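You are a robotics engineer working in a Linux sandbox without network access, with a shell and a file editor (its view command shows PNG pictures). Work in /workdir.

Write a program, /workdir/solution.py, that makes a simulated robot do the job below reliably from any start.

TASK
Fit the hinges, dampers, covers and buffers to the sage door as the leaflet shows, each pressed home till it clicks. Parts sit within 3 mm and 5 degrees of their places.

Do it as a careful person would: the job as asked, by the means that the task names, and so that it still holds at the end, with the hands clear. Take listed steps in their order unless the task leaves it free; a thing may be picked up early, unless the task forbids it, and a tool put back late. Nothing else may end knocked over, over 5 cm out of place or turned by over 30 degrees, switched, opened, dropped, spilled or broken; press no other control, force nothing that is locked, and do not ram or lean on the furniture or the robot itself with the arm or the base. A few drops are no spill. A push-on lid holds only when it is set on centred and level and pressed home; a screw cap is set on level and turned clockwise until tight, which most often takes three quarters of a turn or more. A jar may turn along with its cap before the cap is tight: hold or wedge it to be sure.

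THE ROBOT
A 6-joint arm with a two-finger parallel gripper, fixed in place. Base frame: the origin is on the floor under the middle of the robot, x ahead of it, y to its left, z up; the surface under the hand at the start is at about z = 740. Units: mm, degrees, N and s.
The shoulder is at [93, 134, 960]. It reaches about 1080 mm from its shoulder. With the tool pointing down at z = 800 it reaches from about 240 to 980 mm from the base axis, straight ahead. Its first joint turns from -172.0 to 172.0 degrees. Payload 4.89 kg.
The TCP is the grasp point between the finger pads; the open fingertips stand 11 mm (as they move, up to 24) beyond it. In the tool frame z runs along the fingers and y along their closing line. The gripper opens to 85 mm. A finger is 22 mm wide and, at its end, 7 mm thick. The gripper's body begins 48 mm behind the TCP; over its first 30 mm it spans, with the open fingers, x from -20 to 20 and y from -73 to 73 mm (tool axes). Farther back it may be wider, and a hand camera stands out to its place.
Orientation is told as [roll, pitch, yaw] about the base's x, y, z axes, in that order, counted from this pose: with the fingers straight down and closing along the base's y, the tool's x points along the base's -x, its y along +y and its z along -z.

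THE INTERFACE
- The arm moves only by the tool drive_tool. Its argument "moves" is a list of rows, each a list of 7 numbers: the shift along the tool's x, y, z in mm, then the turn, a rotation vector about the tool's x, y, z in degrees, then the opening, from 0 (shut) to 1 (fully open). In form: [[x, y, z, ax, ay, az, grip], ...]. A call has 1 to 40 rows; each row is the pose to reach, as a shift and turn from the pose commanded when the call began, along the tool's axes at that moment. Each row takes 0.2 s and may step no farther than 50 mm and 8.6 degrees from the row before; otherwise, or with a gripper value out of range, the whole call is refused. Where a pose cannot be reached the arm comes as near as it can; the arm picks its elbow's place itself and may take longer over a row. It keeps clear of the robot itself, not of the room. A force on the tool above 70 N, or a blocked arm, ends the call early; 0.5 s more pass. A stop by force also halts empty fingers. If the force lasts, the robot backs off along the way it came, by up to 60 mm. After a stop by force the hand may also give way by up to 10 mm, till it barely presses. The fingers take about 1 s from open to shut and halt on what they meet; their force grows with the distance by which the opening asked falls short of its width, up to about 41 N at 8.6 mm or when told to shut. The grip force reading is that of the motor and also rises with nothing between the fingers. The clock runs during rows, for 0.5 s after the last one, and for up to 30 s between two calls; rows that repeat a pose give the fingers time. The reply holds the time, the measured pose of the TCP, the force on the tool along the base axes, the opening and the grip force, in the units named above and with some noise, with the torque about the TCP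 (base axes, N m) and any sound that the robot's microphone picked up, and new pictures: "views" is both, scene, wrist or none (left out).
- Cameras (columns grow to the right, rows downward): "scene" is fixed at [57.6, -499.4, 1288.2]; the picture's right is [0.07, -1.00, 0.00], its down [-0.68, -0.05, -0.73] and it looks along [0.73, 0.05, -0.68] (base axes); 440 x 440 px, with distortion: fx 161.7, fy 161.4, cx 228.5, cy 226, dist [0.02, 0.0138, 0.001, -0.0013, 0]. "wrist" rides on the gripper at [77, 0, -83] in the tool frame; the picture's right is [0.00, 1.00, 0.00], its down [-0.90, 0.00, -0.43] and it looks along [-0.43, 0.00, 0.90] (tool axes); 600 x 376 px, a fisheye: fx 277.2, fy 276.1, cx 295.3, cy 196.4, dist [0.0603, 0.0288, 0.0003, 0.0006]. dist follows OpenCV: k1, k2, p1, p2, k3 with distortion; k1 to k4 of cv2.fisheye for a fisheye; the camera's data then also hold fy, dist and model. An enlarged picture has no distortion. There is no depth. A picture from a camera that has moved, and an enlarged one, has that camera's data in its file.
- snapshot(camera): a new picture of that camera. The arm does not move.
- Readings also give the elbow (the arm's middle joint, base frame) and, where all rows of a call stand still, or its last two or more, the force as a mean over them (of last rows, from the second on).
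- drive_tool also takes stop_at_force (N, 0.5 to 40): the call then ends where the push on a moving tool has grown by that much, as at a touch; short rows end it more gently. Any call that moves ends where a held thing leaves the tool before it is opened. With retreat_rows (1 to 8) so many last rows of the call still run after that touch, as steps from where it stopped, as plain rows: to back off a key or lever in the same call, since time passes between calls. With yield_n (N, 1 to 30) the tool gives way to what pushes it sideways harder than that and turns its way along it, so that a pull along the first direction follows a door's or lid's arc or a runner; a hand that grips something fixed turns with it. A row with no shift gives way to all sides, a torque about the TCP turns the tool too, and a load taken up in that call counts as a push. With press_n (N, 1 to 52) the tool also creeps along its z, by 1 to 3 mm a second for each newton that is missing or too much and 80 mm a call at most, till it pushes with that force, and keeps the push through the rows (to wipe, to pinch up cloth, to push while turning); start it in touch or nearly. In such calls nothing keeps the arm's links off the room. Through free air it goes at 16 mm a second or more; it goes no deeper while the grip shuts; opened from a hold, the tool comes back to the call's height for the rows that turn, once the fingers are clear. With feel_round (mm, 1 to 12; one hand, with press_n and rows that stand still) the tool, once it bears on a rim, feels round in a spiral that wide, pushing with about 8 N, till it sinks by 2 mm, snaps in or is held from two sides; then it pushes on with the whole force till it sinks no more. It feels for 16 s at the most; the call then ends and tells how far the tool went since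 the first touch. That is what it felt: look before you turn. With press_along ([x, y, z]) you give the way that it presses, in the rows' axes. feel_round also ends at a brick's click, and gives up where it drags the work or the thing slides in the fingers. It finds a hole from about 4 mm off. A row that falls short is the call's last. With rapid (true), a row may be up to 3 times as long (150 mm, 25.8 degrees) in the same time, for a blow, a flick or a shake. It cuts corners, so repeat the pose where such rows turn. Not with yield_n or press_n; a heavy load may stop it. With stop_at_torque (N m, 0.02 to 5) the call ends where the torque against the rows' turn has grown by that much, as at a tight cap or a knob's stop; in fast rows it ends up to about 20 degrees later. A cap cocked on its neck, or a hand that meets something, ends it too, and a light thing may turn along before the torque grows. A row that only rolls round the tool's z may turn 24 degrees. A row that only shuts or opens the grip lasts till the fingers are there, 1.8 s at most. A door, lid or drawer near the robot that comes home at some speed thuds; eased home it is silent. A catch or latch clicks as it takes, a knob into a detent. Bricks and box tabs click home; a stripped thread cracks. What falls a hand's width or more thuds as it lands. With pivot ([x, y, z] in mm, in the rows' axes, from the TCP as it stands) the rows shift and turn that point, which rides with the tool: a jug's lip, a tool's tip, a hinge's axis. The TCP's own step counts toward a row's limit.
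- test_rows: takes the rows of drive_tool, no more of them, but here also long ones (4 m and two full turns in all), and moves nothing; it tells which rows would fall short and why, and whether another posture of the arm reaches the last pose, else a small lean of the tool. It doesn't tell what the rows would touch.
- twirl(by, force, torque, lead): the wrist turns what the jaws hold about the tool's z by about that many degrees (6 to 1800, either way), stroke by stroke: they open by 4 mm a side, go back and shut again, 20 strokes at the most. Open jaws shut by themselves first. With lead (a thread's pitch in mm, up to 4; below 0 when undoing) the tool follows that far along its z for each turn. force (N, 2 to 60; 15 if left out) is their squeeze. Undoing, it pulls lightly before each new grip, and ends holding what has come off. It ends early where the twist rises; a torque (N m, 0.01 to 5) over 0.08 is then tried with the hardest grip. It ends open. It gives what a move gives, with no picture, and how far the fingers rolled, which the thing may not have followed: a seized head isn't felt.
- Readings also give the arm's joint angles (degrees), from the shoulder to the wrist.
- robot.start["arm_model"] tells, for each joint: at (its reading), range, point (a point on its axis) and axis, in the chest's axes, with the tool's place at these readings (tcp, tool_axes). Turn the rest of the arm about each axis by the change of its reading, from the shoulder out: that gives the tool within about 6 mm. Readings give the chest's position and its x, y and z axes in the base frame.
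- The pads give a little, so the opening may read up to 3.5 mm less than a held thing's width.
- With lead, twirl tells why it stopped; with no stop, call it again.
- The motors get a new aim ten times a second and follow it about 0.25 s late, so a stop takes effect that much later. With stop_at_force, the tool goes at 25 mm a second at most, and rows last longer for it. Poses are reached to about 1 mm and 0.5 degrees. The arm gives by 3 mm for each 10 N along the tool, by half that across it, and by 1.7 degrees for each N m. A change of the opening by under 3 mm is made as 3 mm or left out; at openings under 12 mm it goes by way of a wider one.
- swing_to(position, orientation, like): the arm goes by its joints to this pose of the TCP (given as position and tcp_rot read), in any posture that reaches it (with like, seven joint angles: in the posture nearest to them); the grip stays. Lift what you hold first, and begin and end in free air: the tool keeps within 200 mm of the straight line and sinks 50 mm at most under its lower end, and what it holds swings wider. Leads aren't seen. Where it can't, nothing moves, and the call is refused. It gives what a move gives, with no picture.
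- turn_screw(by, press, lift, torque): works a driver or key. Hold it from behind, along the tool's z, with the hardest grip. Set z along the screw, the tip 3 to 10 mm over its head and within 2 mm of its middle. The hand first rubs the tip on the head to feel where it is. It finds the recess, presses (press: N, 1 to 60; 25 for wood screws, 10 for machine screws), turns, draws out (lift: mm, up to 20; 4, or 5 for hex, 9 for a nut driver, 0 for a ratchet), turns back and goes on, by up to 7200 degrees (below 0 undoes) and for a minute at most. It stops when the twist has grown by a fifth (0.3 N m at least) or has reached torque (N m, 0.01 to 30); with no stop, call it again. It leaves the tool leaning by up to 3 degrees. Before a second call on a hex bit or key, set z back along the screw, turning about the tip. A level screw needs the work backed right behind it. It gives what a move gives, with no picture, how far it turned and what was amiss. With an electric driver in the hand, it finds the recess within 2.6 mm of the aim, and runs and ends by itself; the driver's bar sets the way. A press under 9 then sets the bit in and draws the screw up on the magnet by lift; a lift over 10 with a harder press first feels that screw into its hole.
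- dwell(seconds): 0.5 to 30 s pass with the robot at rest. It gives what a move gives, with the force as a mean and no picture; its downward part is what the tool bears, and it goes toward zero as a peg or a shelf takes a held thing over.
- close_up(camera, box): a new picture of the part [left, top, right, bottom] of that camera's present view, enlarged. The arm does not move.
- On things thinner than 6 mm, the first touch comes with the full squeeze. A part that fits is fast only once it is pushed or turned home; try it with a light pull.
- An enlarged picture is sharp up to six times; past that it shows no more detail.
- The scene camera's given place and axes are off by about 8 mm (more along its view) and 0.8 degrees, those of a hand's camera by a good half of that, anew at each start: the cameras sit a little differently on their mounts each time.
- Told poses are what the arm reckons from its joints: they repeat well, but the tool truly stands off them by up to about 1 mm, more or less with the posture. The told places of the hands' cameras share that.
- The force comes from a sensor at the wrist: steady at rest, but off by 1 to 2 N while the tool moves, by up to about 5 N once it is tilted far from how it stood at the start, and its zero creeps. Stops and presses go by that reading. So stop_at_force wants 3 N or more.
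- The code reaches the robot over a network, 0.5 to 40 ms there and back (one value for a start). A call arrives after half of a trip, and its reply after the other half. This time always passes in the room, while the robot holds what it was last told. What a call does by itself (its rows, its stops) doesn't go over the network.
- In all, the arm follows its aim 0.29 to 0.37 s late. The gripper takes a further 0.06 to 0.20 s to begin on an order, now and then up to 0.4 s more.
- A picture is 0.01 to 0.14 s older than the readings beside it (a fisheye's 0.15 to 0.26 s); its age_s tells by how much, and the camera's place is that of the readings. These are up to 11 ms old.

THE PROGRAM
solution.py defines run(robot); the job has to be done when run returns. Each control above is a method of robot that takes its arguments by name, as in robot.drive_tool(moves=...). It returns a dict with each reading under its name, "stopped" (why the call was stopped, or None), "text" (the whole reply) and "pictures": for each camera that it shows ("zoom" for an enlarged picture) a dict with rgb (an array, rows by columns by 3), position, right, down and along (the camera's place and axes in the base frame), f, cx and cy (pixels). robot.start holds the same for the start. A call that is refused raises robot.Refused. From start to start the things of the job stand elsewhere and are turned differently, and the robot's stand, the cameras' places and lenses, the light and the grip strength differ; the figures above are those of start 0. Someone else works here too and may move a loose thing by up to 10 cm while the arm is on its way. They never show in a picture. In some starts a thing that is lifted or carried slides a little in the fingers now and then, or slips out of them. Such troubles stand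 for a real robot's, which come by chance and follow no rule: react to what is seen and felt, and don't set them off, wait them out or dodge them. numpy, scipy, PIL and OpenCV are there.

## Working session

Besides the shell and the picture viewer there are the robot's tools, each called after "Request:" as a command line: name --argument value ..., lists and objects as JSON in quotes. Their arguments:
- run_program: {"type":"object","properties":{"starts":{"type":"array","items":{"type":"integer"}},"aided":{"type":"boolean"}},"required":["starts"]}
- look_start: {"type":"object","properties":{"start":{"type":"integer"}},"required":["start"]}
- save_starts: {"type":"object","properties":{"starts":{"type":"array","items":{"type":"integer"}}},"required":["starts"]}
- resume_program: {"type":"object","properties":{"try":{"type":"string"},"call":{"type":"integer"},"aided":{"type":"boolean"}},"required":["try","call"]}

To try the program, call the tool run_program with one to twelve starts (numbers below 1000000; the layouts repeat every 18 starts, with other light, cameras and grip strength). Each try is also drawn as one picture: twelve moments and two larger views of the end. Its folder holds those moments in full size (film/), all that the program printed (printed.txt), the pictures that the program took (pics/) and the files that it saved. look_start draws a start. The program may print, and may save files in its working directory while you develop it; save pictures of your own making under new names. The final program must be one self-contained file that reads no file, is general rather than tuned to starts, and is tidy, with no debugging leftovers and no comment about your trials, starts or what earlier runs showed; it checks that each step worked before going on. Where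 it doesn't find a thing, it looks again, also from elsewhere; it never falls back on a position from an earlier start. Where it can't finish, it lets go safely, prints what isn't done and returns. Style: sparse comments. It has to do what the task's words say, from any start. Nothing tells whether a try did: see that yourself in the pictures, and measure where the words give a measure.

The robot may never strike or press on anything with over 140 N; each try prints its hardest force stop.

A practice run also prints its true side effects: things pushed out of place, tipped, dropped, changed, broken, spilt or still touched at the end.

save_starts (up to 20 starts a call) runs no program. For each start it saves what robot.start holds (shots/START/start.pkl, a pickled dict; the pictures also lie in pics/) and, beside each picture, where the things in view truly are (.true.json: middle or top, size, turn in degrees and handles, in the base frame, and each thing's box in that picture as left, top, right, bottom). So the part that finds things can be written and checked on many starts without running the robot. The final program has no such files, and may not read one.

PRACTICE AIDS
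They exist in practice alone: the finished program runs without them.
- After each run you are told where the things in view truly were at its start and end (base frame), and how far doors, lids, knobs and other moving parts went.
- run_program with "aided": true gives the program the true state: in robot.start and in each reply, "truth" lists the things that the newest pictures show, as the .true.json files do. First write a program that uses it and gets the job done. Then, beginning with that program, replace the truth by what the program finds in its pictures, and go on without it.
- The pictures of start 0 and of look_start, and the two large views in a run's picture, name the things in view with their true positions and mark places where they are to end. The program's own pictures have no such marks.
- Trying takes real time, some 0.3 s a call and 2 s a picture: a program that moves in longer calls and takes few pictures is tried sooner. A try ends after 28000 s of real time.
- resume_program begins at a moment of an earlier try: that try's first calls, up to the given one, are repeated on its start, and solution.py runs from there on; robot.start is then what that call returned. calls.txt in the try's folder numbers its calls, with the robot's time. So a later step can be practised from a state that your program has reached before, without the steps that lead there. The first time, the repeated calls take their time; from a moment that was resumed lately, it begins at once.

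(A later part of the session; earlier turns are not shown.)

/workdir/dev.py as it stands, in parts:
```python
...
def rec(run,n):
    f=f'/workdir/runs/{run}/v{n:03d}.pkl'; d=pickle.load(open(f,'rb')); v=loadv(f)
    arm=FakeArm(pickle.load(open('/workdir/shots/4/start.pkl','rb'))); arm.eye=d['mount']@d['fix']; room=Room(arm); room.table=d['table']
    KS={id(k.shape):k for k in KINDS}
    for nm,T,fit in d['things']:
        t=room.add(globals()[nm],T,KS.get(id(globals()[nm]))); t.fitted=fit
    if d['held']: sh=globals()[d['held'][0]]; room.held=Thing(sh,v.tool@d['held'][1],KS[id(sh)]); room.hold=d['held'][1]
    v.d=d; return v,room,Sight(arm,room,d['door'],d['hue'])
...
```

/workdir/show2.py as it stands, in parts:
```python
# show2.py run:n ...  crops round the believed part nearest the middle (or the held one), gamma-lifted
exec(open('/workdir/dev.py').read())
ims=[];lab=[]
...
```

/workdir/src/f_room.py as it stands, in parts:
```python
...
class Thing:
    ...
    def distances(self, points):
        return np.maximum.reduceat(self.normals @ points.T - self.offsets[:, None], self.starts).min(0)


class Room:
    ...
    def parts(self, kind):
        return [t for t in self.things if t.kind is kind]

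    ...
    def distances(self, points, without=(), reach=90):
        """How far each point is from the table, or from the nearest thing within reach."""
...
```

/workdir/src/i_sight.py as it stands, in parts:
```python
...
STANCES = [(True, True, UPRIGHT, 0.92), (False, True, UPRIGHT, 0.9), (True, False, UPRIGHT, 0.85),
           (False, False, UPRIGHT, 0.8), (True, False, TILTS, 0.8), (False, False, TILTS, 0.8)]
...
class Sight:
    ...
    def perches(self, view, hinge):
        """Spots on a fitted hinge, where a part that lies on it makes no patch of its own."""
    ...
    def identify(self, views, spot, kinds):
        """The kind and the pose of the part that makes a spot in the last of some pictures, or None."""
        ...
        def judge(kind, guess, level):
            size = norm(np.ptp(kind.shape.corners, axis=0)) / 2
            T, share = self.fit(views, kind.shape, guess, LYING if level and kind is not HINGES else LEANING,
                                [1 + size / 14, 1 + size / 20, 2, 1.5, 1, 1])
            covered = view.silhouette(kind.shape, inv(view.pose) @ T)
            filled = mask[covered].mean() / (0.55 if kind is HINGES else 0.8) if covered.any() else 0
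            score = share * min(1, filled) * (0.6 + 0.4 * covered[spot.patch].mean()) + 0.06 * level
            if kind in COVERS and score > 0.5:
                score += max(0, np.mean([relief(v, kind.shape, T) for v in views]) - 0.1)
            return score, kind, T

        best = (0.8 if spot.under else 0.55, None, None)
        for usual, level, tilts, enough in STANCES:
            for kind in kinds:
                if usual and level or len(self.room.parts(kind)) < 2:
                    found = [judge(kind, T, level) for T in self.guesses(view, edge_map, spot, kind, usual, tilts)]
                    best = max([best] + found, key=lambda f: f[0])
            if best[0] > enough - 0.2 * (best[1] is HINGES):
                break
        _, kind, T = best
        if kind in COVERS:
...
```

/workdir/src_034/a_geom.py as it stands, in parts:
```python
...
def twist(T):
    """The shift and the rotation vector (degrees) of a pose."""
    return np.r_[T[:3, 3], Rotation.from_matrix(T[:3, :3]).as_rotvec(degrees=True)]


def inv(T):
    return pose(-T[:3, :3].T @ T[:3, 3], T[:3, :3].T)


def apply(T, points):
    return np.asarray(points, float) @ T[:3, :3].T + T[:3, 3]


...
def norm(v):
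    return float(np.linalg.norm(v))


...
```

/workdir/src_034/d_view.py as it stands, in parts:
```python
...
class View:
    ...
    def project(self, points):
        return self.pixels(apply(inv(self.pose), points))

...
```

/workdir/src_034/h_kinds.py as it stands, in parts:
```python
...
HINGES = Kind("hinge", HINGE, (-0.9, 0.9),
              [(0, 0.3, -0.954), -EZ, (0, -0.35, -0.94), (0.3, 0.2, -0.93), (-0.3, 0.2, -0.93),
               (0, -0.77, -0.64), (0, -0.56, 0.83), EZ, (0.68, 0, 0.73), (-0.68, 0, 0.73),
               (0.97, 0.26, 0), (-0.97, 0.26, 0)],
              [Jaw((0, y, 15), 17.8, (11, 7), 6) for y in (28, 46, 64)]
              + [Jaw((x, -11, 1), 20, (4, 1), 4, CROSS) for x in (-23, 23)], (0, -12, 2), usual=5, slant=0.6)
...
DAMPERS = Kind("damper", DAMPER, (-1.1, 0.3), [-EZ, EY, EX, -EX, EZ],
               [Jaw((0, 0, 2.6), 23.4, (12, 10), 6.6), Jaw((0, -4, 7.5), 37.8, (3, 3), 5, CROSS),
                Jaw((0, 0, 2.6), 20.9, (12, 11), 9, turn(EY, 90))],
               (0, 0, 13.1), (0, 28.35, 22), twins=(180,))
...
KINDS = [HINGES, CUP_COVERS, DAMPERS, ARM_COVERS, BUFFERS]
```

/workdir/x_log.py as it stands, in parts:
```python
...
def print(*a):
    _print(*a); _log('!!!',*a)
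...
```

View /workdir/view/o.png

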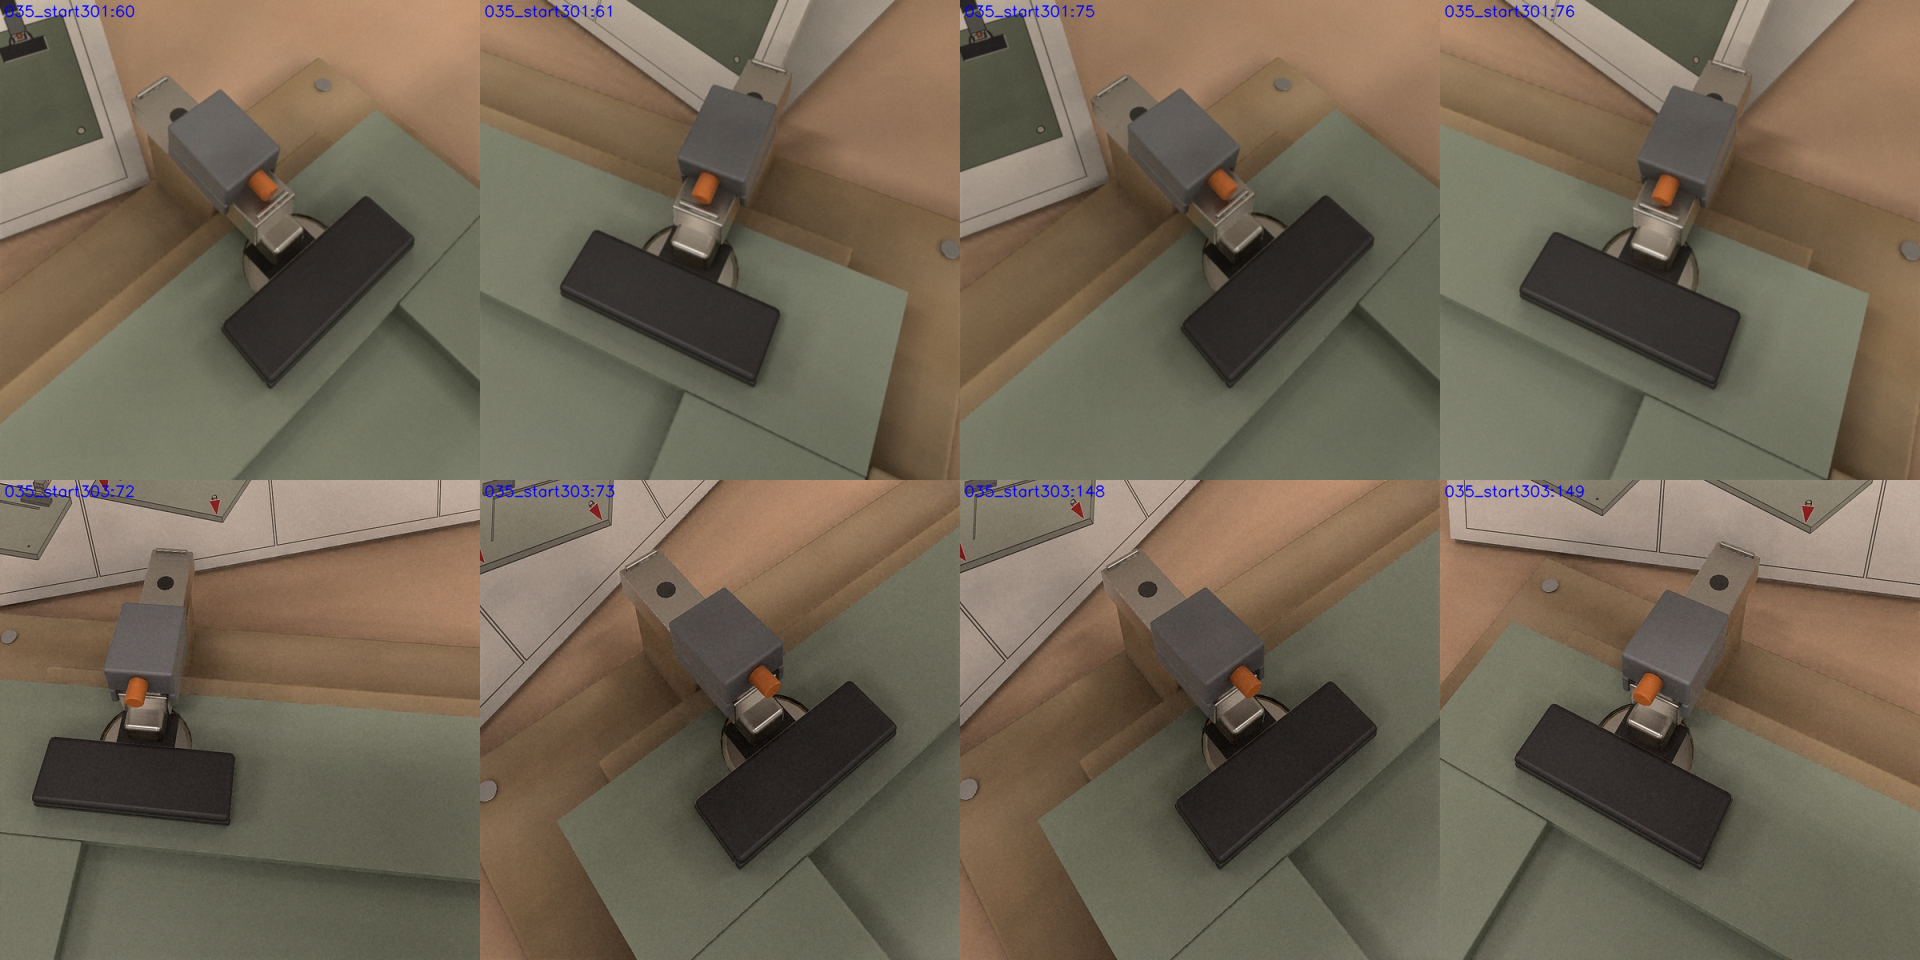

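```bash
cd /workdir; export OMP_NUM_THREADS=1; cat > /tmp/p3.py <<'E'
exec(open('/workdir/dev.py').read())
src=open('/workdir/src/i_sight.py').read()
src=src.replace("            return score, kind, T\n","            self.log.append((round(score,2),round(share,2),round(filled,2),round(covered[spot.patch].mean(),2),level,T))\n            return score, kind, T\n")
exec(src)
def two(run,a,b):
    va,_,_=rec(run,a); v,room,S=rec(run,b); return [va,v],room,S
for run,a in (('035_start301',60),('035_start303',73),('035_start303',148)):
    vs,room,S=two(run,a,a+1); D=inv(vs[-1].d['door'])
    h=min(room.parts(HINGES),key=lambda t:norm(vs[-1].project(t.middle)[0]-vs[-1].size/2))
    for sp in list(S.perches(vs[-1],h))[1:3]:
        S.log=[]; t=time.time(); r=S.identify(vs,sp,[DAMPERS]); print(run,a,apply(D,sp.point),bool(r),len(S.log),round(time.time()-t,1))
        for i in np.argsort([-l[0] for l in S.log])[:4]:
            l=S.log[i]; print('    ',i,l[:5],twist(inv(h.pose)@l[5]))
E
python /tmp/p3.py; sed -n 1,200p src/d_view.py
```

```text
035_start301 60 [110.26 110.23  21.  ] False 180 10.9
     30 (np.float64(0.51), 0.9, np.float64(0.57), np.float64(1.0), False) [-0.29 36.21 23.85  5.83 -0.27  0.37]
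     31 (np.float64(0.51), 0.9, np.float64(0.57), np.float64(1.0), False) [-0.29 36.21 23.84  5.84 -0.28  0.41]
     66 (np.float64(0.51), 0.89, np.float64(0.57), np.float64(1.0), False) [-0.29 36.24 23.87  6.27 -0.26  0.42]
     67 (np.float64(0.51), 0.89, np.float64(0.57), np.float64(1.0), False) [-0.29 36.23 23.87  6.28 -0.26  0.4 ]
035_start301 60 [110.34 133.23  21.  ] False 180 10.9
     30 (np.float64(0.51), 0.9, np.float64(0.57), np.float64(1.0), False) [-0.29 36.21 23.85  5.83 -0.26  0.38]
     32 (np.float64(0.51), 0.9, np.float64(0.57), np.float64(1.0), False) [-0.29 36.21 23.84  5.84 -0.28  0.41]
     68 (np.float64(0.51), 0.89, np.float64(0.57), np.float64(1.0), False) [-0.29 36.24 23.87  6.28 -0.26  0.42]
     54 (np.float64(0.47), 0.75, np.float64(0.62), np.float64(1.0), False) [ -0.25  35.92  28.37  -0.54 179.48   8.35]
035_start303 73 [-109.93  109.81   21.  ] False 180 11.5
     30 (np.float64(0.77), 0.77, np.float64(1.12), np.float64(1.0), False) [ 0.41 25.15 23.46 -4.98 -0.11 -0.03]
     35 (np.float64(0.77), 0.77, np.float64(1.12), np.float64(1.0), False) [ 0.41 25.14 23.48 -4.99 -0.12 -0.09]
     33 (np.float64(0.77), 0.77, np.float64(1.12), np.float64(1.0), False) [ 0.41 25.14 23.48 -4.99 -0.11 -0.03]
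     32 (np.float64(0.77), 0.77, np.float64(1.12), np.float64(1.0), False) [ 0.41 25.15 23.46 -4.99 -0.12 -0.08]
035_start303 73 [-109.91  132.81   21.  ] False 180 11.2
     54 (np.float64(0.68), 0.68, np.float64(1.13), np.float64(1.0), False) [  0.42  25.75  27.89 175.1    0.17  -0.02]
     24 (np.float64(0.63), 0.57, np.float64(1.13), np.float64(1.0), True) [  0.46  25.73  28.14 180.     0.17  -0.  ]
     25 (np.float64(0.62), 0.56, np.float64(1.13), np.float64(1.0), True) [  0.45  25.77  28.15 180.    -0.25  -0.  ]
     30 (np.float64(0.59), 0.59, np.float64(1.16), np.float64(1.0), False) [  0.42  25.15  23.44  -0.47   8.   179.6 ]
035_start303 148 [-109.94  109.88   21.  ] True 60 3.7
     30 (np.float64(0.81), 0.81, np.float64(1.13), np.float64(1.0), False) [ 0.28 25.22 23.58 -4.93  0.24  0.07]
     32 (np.float64(0.81), 0.81, np.float64(1.13), np.float64(1.0), False) [ 0.28 25.22 23.58 -4.93  0.25  0.02]
     54 (np.float64(0.66), 0.66, np.float64(1.12), np.float64(1.0), False) [  0.33  25.86  28.04 174.92   0.1    0.42]
     24 (np.float64(0.65), 0.59, np.float64(1.13), np.float64(1.0), True) [  0.34  25.9   28.16 180.     0.44  -0.  ]
035_start303 148 [-109.9   132.88   21.  ] False 180 11.0
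     56 (np.float64(0.66), 0.66, np.float64(1.12), np.float64(1.0), False) [  0.33  25.85  28.03 174.99   0.28   0.37]
     54 (np.float64(0.66), 0.66, np.float64(1.12), np.float64(1.0), False) [  0.33  25.85  28.04 174.89   0.09   0.43]
     55 (np.float64(0.66), 0.66, np.float64(1.12), np.float64(1.0), False) [  0.32  25.84  28.05 174.81  -0.11   0.48]
     24 (np.float64(0.65), 0.59, np.float64(1.13), np.float64(1.0), True) [  0.34  25.87  28.16 180.     0.42  -0.  ]
# ---------------------------------------------------------------- pictures

class View:
    """A picture with its camera. fix is the camera's true pose as seen from its told one."""

    def __init__(self, picture, fix=None):
        axes = np.c_[picture["right"], picture["down"], picture["along"]]
        self.told = pose(picture["position"], Rotation.from_matrix(axes).as_matrix())
        self.pose = self.told if fix is None else self.told @ fix
        self.rgb = np.asarray(picture["rgb"])
        self.f = np.array([picture["f"], picture.get("fy", picture["f"])], float)
        self.centre = np.array([picture["cx"], picture["cy"]], float)
        self.fisheye = picture.get("model") == "fisheye"
        self.dist = np.asarray(picture.get("dist", np.zeros(5)), float)
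        self.size = np.array(self.rgb.shape[1::-1])
        self.blurred = {}

    def pixels(self, q):
        """Points in the camera's frame, as pixels."""
        q = np.atleast_2d(q)
        k = self.dist
        if self.fisheye:
            r = np.hypot(q[:, 0], q[:, 1]) + 1e-9
            a = np.arctan2(r, q[:, 2])
            xy = q[:, :2] * (a * (1 + k[0] * a ** 2 + k[1] * a ** 4 + k[2] * a ** 6 + k[3] * a ** 8) / r)[:, None]
        else:
            xy = q[:, :2] / np.maximum(q[:, 2:], 1e-3)
            if k.any():
                x, y = xy.T
                r2 = x * x + y * y
                xy = xy * (1 + k[0] * r2 + k[1] * r2 ** 2 + k[4] * r2 ** 3)[:, None] + np.c_[
                    2 * k[2] * x * y + k[3] * (r2 + 2 * x * x), k[2] * (r2 + 2 * y * y) + 2 * k[3] * x * y]
        return xy * self.f + self.centre

    def project(self, points):
        return self.pixels(apply(inv(self.pose), points))

    def rays(self, uv):
        """The ways from the camera through the pixels of an enlarged picture."""
        xy = (np.atleast_2d(uv) - self.centre) / self.f
        return unit(np.c_[xy, np.ones(len(xy))]) @ self.pose[:3, :3].T

    def onto(self, uv, z):
        rays = self.rays(uv)
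        return self.pose[:3, 3] + rays * ((z - self.pose[2, 3]) / rays[:, 2:])

    def inside(self, uv, margin=0):
        return np.all((uv >= margin) & (uv <= self.size - 1 - margin), axis=-1)

    def tones(self, blur):
        """Lightness and two hues, on a scale that hardly depends on the light's strength."""
        if blur not in self.blurred:
            r, g, b = np.log(cv2.GaussianBlur(self.rgb.astype(np.float32), (0, 0), blur) + 40).transpose(2, 0, 1)
            self.blurred[blur] = np.dstack([(r + g + b) / 3, 1.5 * (r - b), 3 * (g - (r + b) / 2)])
        return self.blurred[blur]

    def silhouette(self, shape, T, rim=0):
        """The pixels that a shape at T in the camera's frame covers, and rim more round them."""
        mask = np.zeros(self.size[::-1], np.uint8)
        for prism in shape.prisms:
            q = apply(T, prism.corners)
            if q[:, 2].max() > 0:
                cv2.fillConvexPoly(mask, cv2.convexHull(np.clip(self.pixels(q), -9e3, 9e3).round().astype(np.int32)), 1)
        return cv2.dilate(mask, np.ones((2 * rim + 1, 2 * rim + 1))) > 0

    def edge_map(self, slack):
        """For eight directions, how clear an edge lies across each, within slack pixels of each pixel."""
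        gx, gy = (cv2.Sobel(self.tones(1.0), -1, *d) * 0.45 for d in ((1, 0), (0, 1)))
        strength = np.array([np.linalg.norm(gx * np.cos(a) + gy * np.sin(a), axis=2) for a in np.arange(8) * np.pi / 8])
        clear = np.clip((strength - 0.05) / 0.15, 0, 1) * (strength > 0.9 * strength.max(0))
        disc = cv2.getStructuringElement(cv2.MORPH_ELLIPSE, (2 * slack + 1, 2 * slack + 1))
        return np.array([cv2.GaussianBlur(cv2.dilate(c.astype(np.float32), disc), (0, 0), slack) for c in clear])

    def plan(self, frame, x0, x1, y0, y1, step):
        """The picture laid out on the xy plane of a frame, and which of its cells are in view."""
        x, y = np.meshgrid(np.arange(x0, x1, step), np.arange(y0, y1, step))
        q = apply(inv(self.pose) @ frame, np.c_[x.ravel(), y.ravel(), np.zeros(x.size)])
        uv = self.pixels(q).astype(np.float32).reshape(*x.shape, 2)
        seen = self.inside(uv, 1) & (unit(q)[:, 2] > 0.45).reshape(x.shape)
        return cv2.remap(self.rgb, uv[..., 0], uv[..., 1], cv2.INTER_LINEAR), seen


def match_edges(view, shape, T, reach, screens=()):
    """Finds the picture's edges within reach (mm) of those of a shape at T in the camera's frame.

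    screens are (shape, pose in the camera's frame) of what may stand in front of it.
    """
    points, along, side, tone, weight = shape.edges(inv(T)[:3, 3])
    q = apply(T, points)
    uv = view.pixels(q)
    keep = view.inside(uv, 4)
    for other, at in screens:
        back = inv(at)
        keep &= ~other.hides(back[:3, 3], apply(back, q))
    if keep.sum() < 6:
        return None
    points, along, side, tone, weight, q, uv = (v[keep] for v in (points, along, side, tone, weight, q, uv))
    tangent = unit(view.pixels(q + 0.1 * along @ T[:3, :3].T) - uv)
    normal = np.c_[-tangent[:, 1], tangent[:, 0]]
    normal *= np.sign(((view.pixels(q + 0.1 * side @ T[:3, :3].T) - uv) * normal).sum(1))[:, None]
    scale = view.f[0] / np.median(q[:, 2])
    n = int(max(3, reach * scale))
    blur = 1.0 if n < 9 else 1.6
    steps = np.arange(-n - 2, n + 3)
    image = view.tones(blur)
    profile = 0
    for off in (-3, -1.5, 0, 1.5, 3):
        at = (uv[:, None] + steps[None, :, None] * normal[:, None] + off * tangent[:, None]).astype(np.float32)
        profile += cv2.remap(image, at[..., 0], at[..., 1], cv2.INTER_LINEAR, borderMode=cv2.BORDER_REPLICATE) / 5
    slope = (profile[:, 2:] - profile[:, :-2]) * (0.8 + blur)
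    strength = np.linalg.norm(slope, axis=2) * np.where(slope[..., 0] * tone[:, None] > 0, 0.15, 1)
    left, mid, right = strength[:, :-2], strength[:, 1:-1], strength[:, 2:]
    merit = np.sqrt(mid) * (mid >= left) * (mid >= right) * np.exp(-0.7 * (steps[2:-2] / n) ** 2)
    best = merit.argmax(1)
    rows = np.arange(len(best))
    a, b, c = left[rows, best], mid[rows, best], right[rows, best]
    found = steps[2:-2][best] + np.clip((c - a) / (2 * (2 * b - a - c) + 1e-9), -0.5, 0.5)
    sure = np.clip((b - 0.04) / 0.12, 0, 1) * (merit[rows, best] > 0)
    return dict(points=points, normal=normal, goal=((uv + found[:, None] * normal) * normal).sum(1),
                weight=weight, sure=sure, scale=scale)


def align(jobs, place, spread, reaches):
    """Fits a model to the edges in some pictures.

    jobs are (view, shape, screens); place(x) gives each shape's pose in its camera's frame; spread
    is how far each of the numbers x may stray from zero. Returns x and the share of edges that fit.
    """
    spread = np.asarray(spread, float)
    x = np.zeros(len(spread))
    for reach in reaches:
        found = [match_edges(view, shape, T, reach, screens) for (view, shape, screens), T in zip(jobs, place(x))]
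        used = [m for m in found if m]
        if not used:
            return x, 0.0
        weight = np.concatenate([m["weight"] for m in used])
        sure = np.concatenate([m["sure"] for m in used])

        def misses(x):
            return np.concatenate([((view.pixels(apply(T, m["points"])) * m["normal"]).sum(1) - m["goal"]) / m["scale"]
                                   for (view, _, _), T, m in zip(jobs, place(x), found) if m])

        miss = misses(x)
        slope = np.array([(misses(x + 1e-3 * e) - miss) / 1e-3 for e in np.eye(len(x))]).T
        step = np.zeros(len(x))
        for width in np.maximum(reach * np.array([0.7, 0.45, 0.3, 0.2]), 0.12):
            w = weight * sure / (1 + ((miss + slope @ step) / width) ** 2) ** 2 / (0.35 + 0.3 * reach) ** 2
            step = -np.linalg.solve(slope.T @ (slope * w[:, None]) + np.diag(spread ** -2),
                                    slope.T @ (w * miss) + x * spread ** -2)
        x = x + step
    near = np.concatenate([np.full(len(m["sure"]), max(0.35, 1.4 / m["scale"])) for m in used])
    return x, float((weight * sure * (np.abs(misses(x)) < near)).sum() / weight.sum())


def search(view, edge_map, shape, guesses, reach, step):
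    """Slides each guessed pose about on the level to where most edges fit. Returns the poses, best first."""
    grid = np.arange(-reach, reach + step / 2, step)
    slides = np.array([(x, y, 0) for x in grid for y in grid if np.hypot(x, y) <= reach + step / 2])
    found = []
    for T in guesses:
        points, along, _, _, weight = shape.edges(apply(inv(T), view.pose[:3, 3]))
        some = slice(None, None, max(1, len(points) // 70))
        points, along, weight = apply(T, points[some]), along[some] @ T[:3, :3].T, weight[some]
        du, dv = (view.project(points + 0.1 * along) - view.project(points)).T
        across = np.round(np.arctan2(du, -dv) / (np.pi / 8)).astype(int) % 8
        uv = view.project((points + slides[:, None]).reshape(-1, 3)).reshape(len(slides), -1, 2)
        u, v = np.clip(uv, 0, view.size - 1).round().astype(int).transpose(2, 0, 1)
        score = (edge_map[across, v, u] * view.inside(uv)) @ weight / weight.sum()
        found.append((score.max(), shift(*slides[score.argmax()]) @ T))
    return [T for _, T in sorted(found, key=lambda f: -f[0])]


def relief(view, shape, T):
    """The share of the light and shade within a shape's outline that its faces and hollows explain."""
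    eye = apply(inv(T), view.pose[:3, 3])
    rim = 2 * max(1, round(0.55 * view.f[0] / norm(eye))) + 1
    inner = cv2.erode(view.silhouette(shape, inv(view.pose) @ T).astype(np.uint8), np.ones((rim, rim))) > 0
    uv = np.argwhere(inner & ~view.silhouette(*view.hand, 3))[:, ::-1]
    uv = uv[::1 + len(uv) // 3000]
    rays = view.rays(uv) @ T[:3, :3]
    points = eye + rays * (norm(eye) - 40)
    for _ in range(30):
        points += rays * np.minimum(shape.gaps(points), 20)[:, None]
    hit = shape.gaps(points) < 0.1
    if hit.sum() < 100:
        return 0.0
    points, uv = points[hit], uv[hit]
    normals = unit(np.array([shape.gaps(points + e) - shape.gaps(points - e) for e in 0.15 * np.eye(3)]).T)
    light = view.tones(0.8)[uv[:, 1], uv[:, 0], 0]
    table = np.c_[np.minimum(light, np.percentile(light, 97)), normals @ T[2, :3],
                  shape.gaps(points + 0.8 * normals), shape.gaps(points + 2.5 * normals)]
    u = (uv - uv.mean(0)) / 50
    trend = np.c_[np.ones(len(u)), u, u ** 2, u.prod(1)]
    table -= trend @ np.linalg.lstsq(trend, table, rcond=None)[0]
    return 1 - (nnls(table[:, 1:], table[:, 0])[1] / (norm(table[:, 0]) + 1e-9)) ** 2
```

```bash
cd /workdir; export OMP_NUM_THREADS=1; cat > /tmp/p4.py <<'E'
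exec(open('/workdir/dev.py').read())
src=open('/workdir/src/i_sight.py').read()
src=src.replace("            return score, kind, T\n","            self.log.append((round(score,2),round(share,2),round(filled,2),round(covered[spot.patch].mean(),2),level,T))\n            return score, kind, T\n")
src=src.replace("score = share * min(1, filled)","score = share * 1").replace("in STANCES:","in STANCES[:3:2]:")
exec(src)
def two(run,a,b):
    va,_,_=rec(run,a); v,room,S=rec(run,b); return [va,v],room,S
L=[('035_start300',38),('035_start300',56),('035_start300',65),('035_start301',39),('035_start301',50),('035_start301',57),('035_start302',44),('035_start302',60),('035_start302',71),('035_start303',51),('035_start303',64),('035_start303',153),('035_start303',94),('035_start301',74)]
for run,b in L[int(sys.argv[1])::2]:
    vs,room,S=two(run,b-1,b); D=inv(vs[-1].d['door'])
    h=min(room.parts(HINGES),key=lambda t:norm(vs[-1].project(t.middle)[0]-vs[-1].size/2))
    out=[]
    for kind in KINDS[1:]:
        room.things=[t for t in room.things if t.kind is not kind or t.fitted]
        best=(0,);t=time.time()
        for sp in S.perches(vs[-1],h):
            S.log=[]; r=S.identify(vs,sp,[kind])
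            for l in S.log:
                m=apply(l[5],kind.shape.middle)[None]
                if l[0]>best[0] and not any(t.distances(m)[0]<2 for t in room.things if t.kind and t is not h): best=l
        out.append(f"{kind.name} {best[0]:.2f} "+(f"{best[1]:.2f} {twist(inv(h.pose)@best[5]).round(0)}" if best[0] else '')+f' {time.time()-t:.0f}s')
    print(run,b,[t.kind.name for t in room.things if t.fitted]); print('    '+'\n    '.join(out),flush=True)
E
python /tmp/p4.py 0 > /tmp/o0 & python /tmp/p4.py 1 > /tmp/o1; wait; cat /tmp/o0 /tmp/o1
```

```text
035_start300 38 ['hinge']
    cup cover 0.39 0.33 [  -2.  -10.    5.   -0.    0. -179.] 3s
    damper 0.38 0.38 [  4.  -7.   7.  -4.  -1. 179.] 3s
    arm cover 0.42 0.36 [  -5.   61.   23.   -0.   -0. -179.] 3s
    buffer 0.61 0.61 [-2. 40. 22.  8. 91. -8.] 4s
035_start300 65 ['hinge', 'hinge', 'cup cover', 'cup cover', 'damper']
    cup cover 0.31 0.25 [-4. 30. 19.  0.  0. 89.] 2s
    damper 0.40 0.34 [-1. 60. 31.  0.  0. 96.] 3s
    arm cover 0.32 0.32 [ -2.  67.  25.   3.   5. 101.] 3s
    buffer 0.88 0.88 [-1. 71. 20.  8. 89. -8.] 4s
035_start301 50 ['hinge', 'hinge', 'cup cover']
    cup cover 0.26 0.20 [   3.   66.   19.    0.    0. -106.] 4s
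    damper 0.33 0.27 [   8.   -9.   10.   -0.    0. -170.] 3s
    arm cover 0.42 0.36 [ -3.  61.  23.  -0.  -0. 180.] 3s
    buffer 0.67 0.67 [   2.   71.   22.  124.   13. -117.] 4s
035_start302 44 ['hinge']
    cup cover 0.44 0.38 [-2. -9.  5.  0. -0.  0.] 3s
    damper 0.37 0.31 [   6.   -8.   10.   -0.   -0. -179.] 3s
    arm cover 0.42 0.36 [  -4.   61.   23.   -0.    0. -180.] 3s
    buffer 0.63 0.57 [ -2.  35.  21. -69.  69.  69.] 6s
035_start302 71 ['hinge', 'hinge', 'cup cover', 'cup cover', 'damper']
    cup cover 0.34 0.28 [-4. 31. 19.  0. -0. 90.] 3s
    damper 0.41 0.35 [  4.  -9.  10.   0.  -0. 180.] 5s
    arm cover 0.45 0.39 [  -4.   62.   23.   -0.    0. -180.] 3s
    buffer 0.69 0.69 [-1. 70. 22.  4. 85. -5.] 4s
035_start303 64 ['hinge', 'hinge', 'cup cover']
    cup cover 0.28 0.22 [  4.  29.  18.  -0.  -0. -90.] 4s
    damper 0.33 0.33 [   7.  -10.    9.    4.    8. -171.] 3s
    arm cover 0.40 0.40 [  -0.   57.   27.   -2.    5. -179.] 3s
    buffer 0.78 0.78 [-2. 72. 21.  9. 92. -9.] 4s
035_start303 94 ['hinge', 'hinge', 'cup cover', 'cup cover']
    cup cover 0.42 0.36 [-2. 44. 18. -0. -0. 90.] 3s
    damper 0.44 0.38 [  4.  -9.  10.   0.   0. 179.] 4s
    arm cover 0.43 0.43 [  -1.   58.   26.   -6.    3. -180.] 3s
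    buffer 0.72 0.66 [ -2.  72.  21.  17.  89. -17.] 4s
035_start300 56 ['hinge', 'hinge', 'cup cover']
    cup cover 0.30 0.24 [ 3. 29. 18.  0.  0. 90.] 3s
    damper 0.42 0.36 [  5.  -9.  10.   0.  -0. 179.] 3s
    arm cover 0.44 0.44 [  -0.   57.   27.   -1.    3. -180.] 3s
    buffer 0.72 0.72 [   4.   71.   22. -117. -137.   -2.] 4s
035_start301 39 ['hinge']
    cup cover 0.40 0.34 [-2. -9.  5.  0.  0. -0.] 3s
    damper 0.32 0.26 [   6.   -8.   10.    0.    0. -179.] 3s
    arm cover 0.34 0.28 [ -4.  61.  23.   0.   0. 180.] 3s
    buffer 0.61 0.55 [-1. 71. 21.  6. 90. -6.] 4s
035_start301 57 ['hinge', 'hinge', 'cup cover', 'cup cover', 'damper']
    cup cover 0.28 0.22 [  2.  30.  18.  -0.   0. -87.] 2s
    damper 0.40 0.34 [   6.   -8.   10.   -0.   -0. -180.] 3s
    arm cover 0.37 0.31 [  -4.   63.   23.   -0.   -0. -180.] 3s
    buffer 0.64 0.69 [  5.  72.  21.  46. 174.   1.] 4s
035_start302 60 ['hinge', 'hinge', 'cup cover']
    cup cover 0.30 0.30 [ 3. 28. 19.  1.  1. 91.] 3s
    damper 0.40 0.34 [   5.  -10.   10.    0.    0. -179.] 3s
    arm cover 0.42 0.36 [  -5.   60.   23.    0.    0. -180.] 3s
    buffer 0.62 0.56 [-2. 70. 21.  9. 90. -9.] 4s
035_start303 51 ['hinge']
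    cup cover 0.34 0.28 [ -2. -11.   5.   0.   0.  -0.] 3s
    damper 0.35 0.29 [-4. 22. 31. -0. -0. 88.] 3s
    arm cover 0.43 0.43 [ 0. -9. 11. -0. -1. 90.] 3s
    buffer 0.77 0.71 [-2. 72. 21.  8. 90. -8.] 4s
035_start303 153 ['hinge', 'hinge', 'cup cover', 'cup cover', 'damper']
    cup cover 0.40 0.34 [-4. 30. 18. -0.  0. 89.] 3s
    damper 0.43 0.37 [  5.  -8.  10.  -0.   0. 179.] 3s
    arm cover 0.41 0.35 [   1.   55.   31.   -0.   -0. -180.] 3s
    buffer 0.69 0.63 [ -1.  72.  21.  16.  89. -16.] 6s
035_start301 74 ['hinge', 'hinge', 'cup cover', 'cup cover', 'damper']
    cup cover 0.32 0.26 [  2.  30.  18.  -0.   0. -87.] 3s
    damper 0.38 0.32 [   7.   -8.   10.   -0.   -0. -176.] 5s
    arm cover 0.43 0.37 [  -4.   63.   23.   -0.   -0. -180.] 3s
    buffer 0.67 0.61 [   2.   71.   21.  127.    0. -127.] 5s
```

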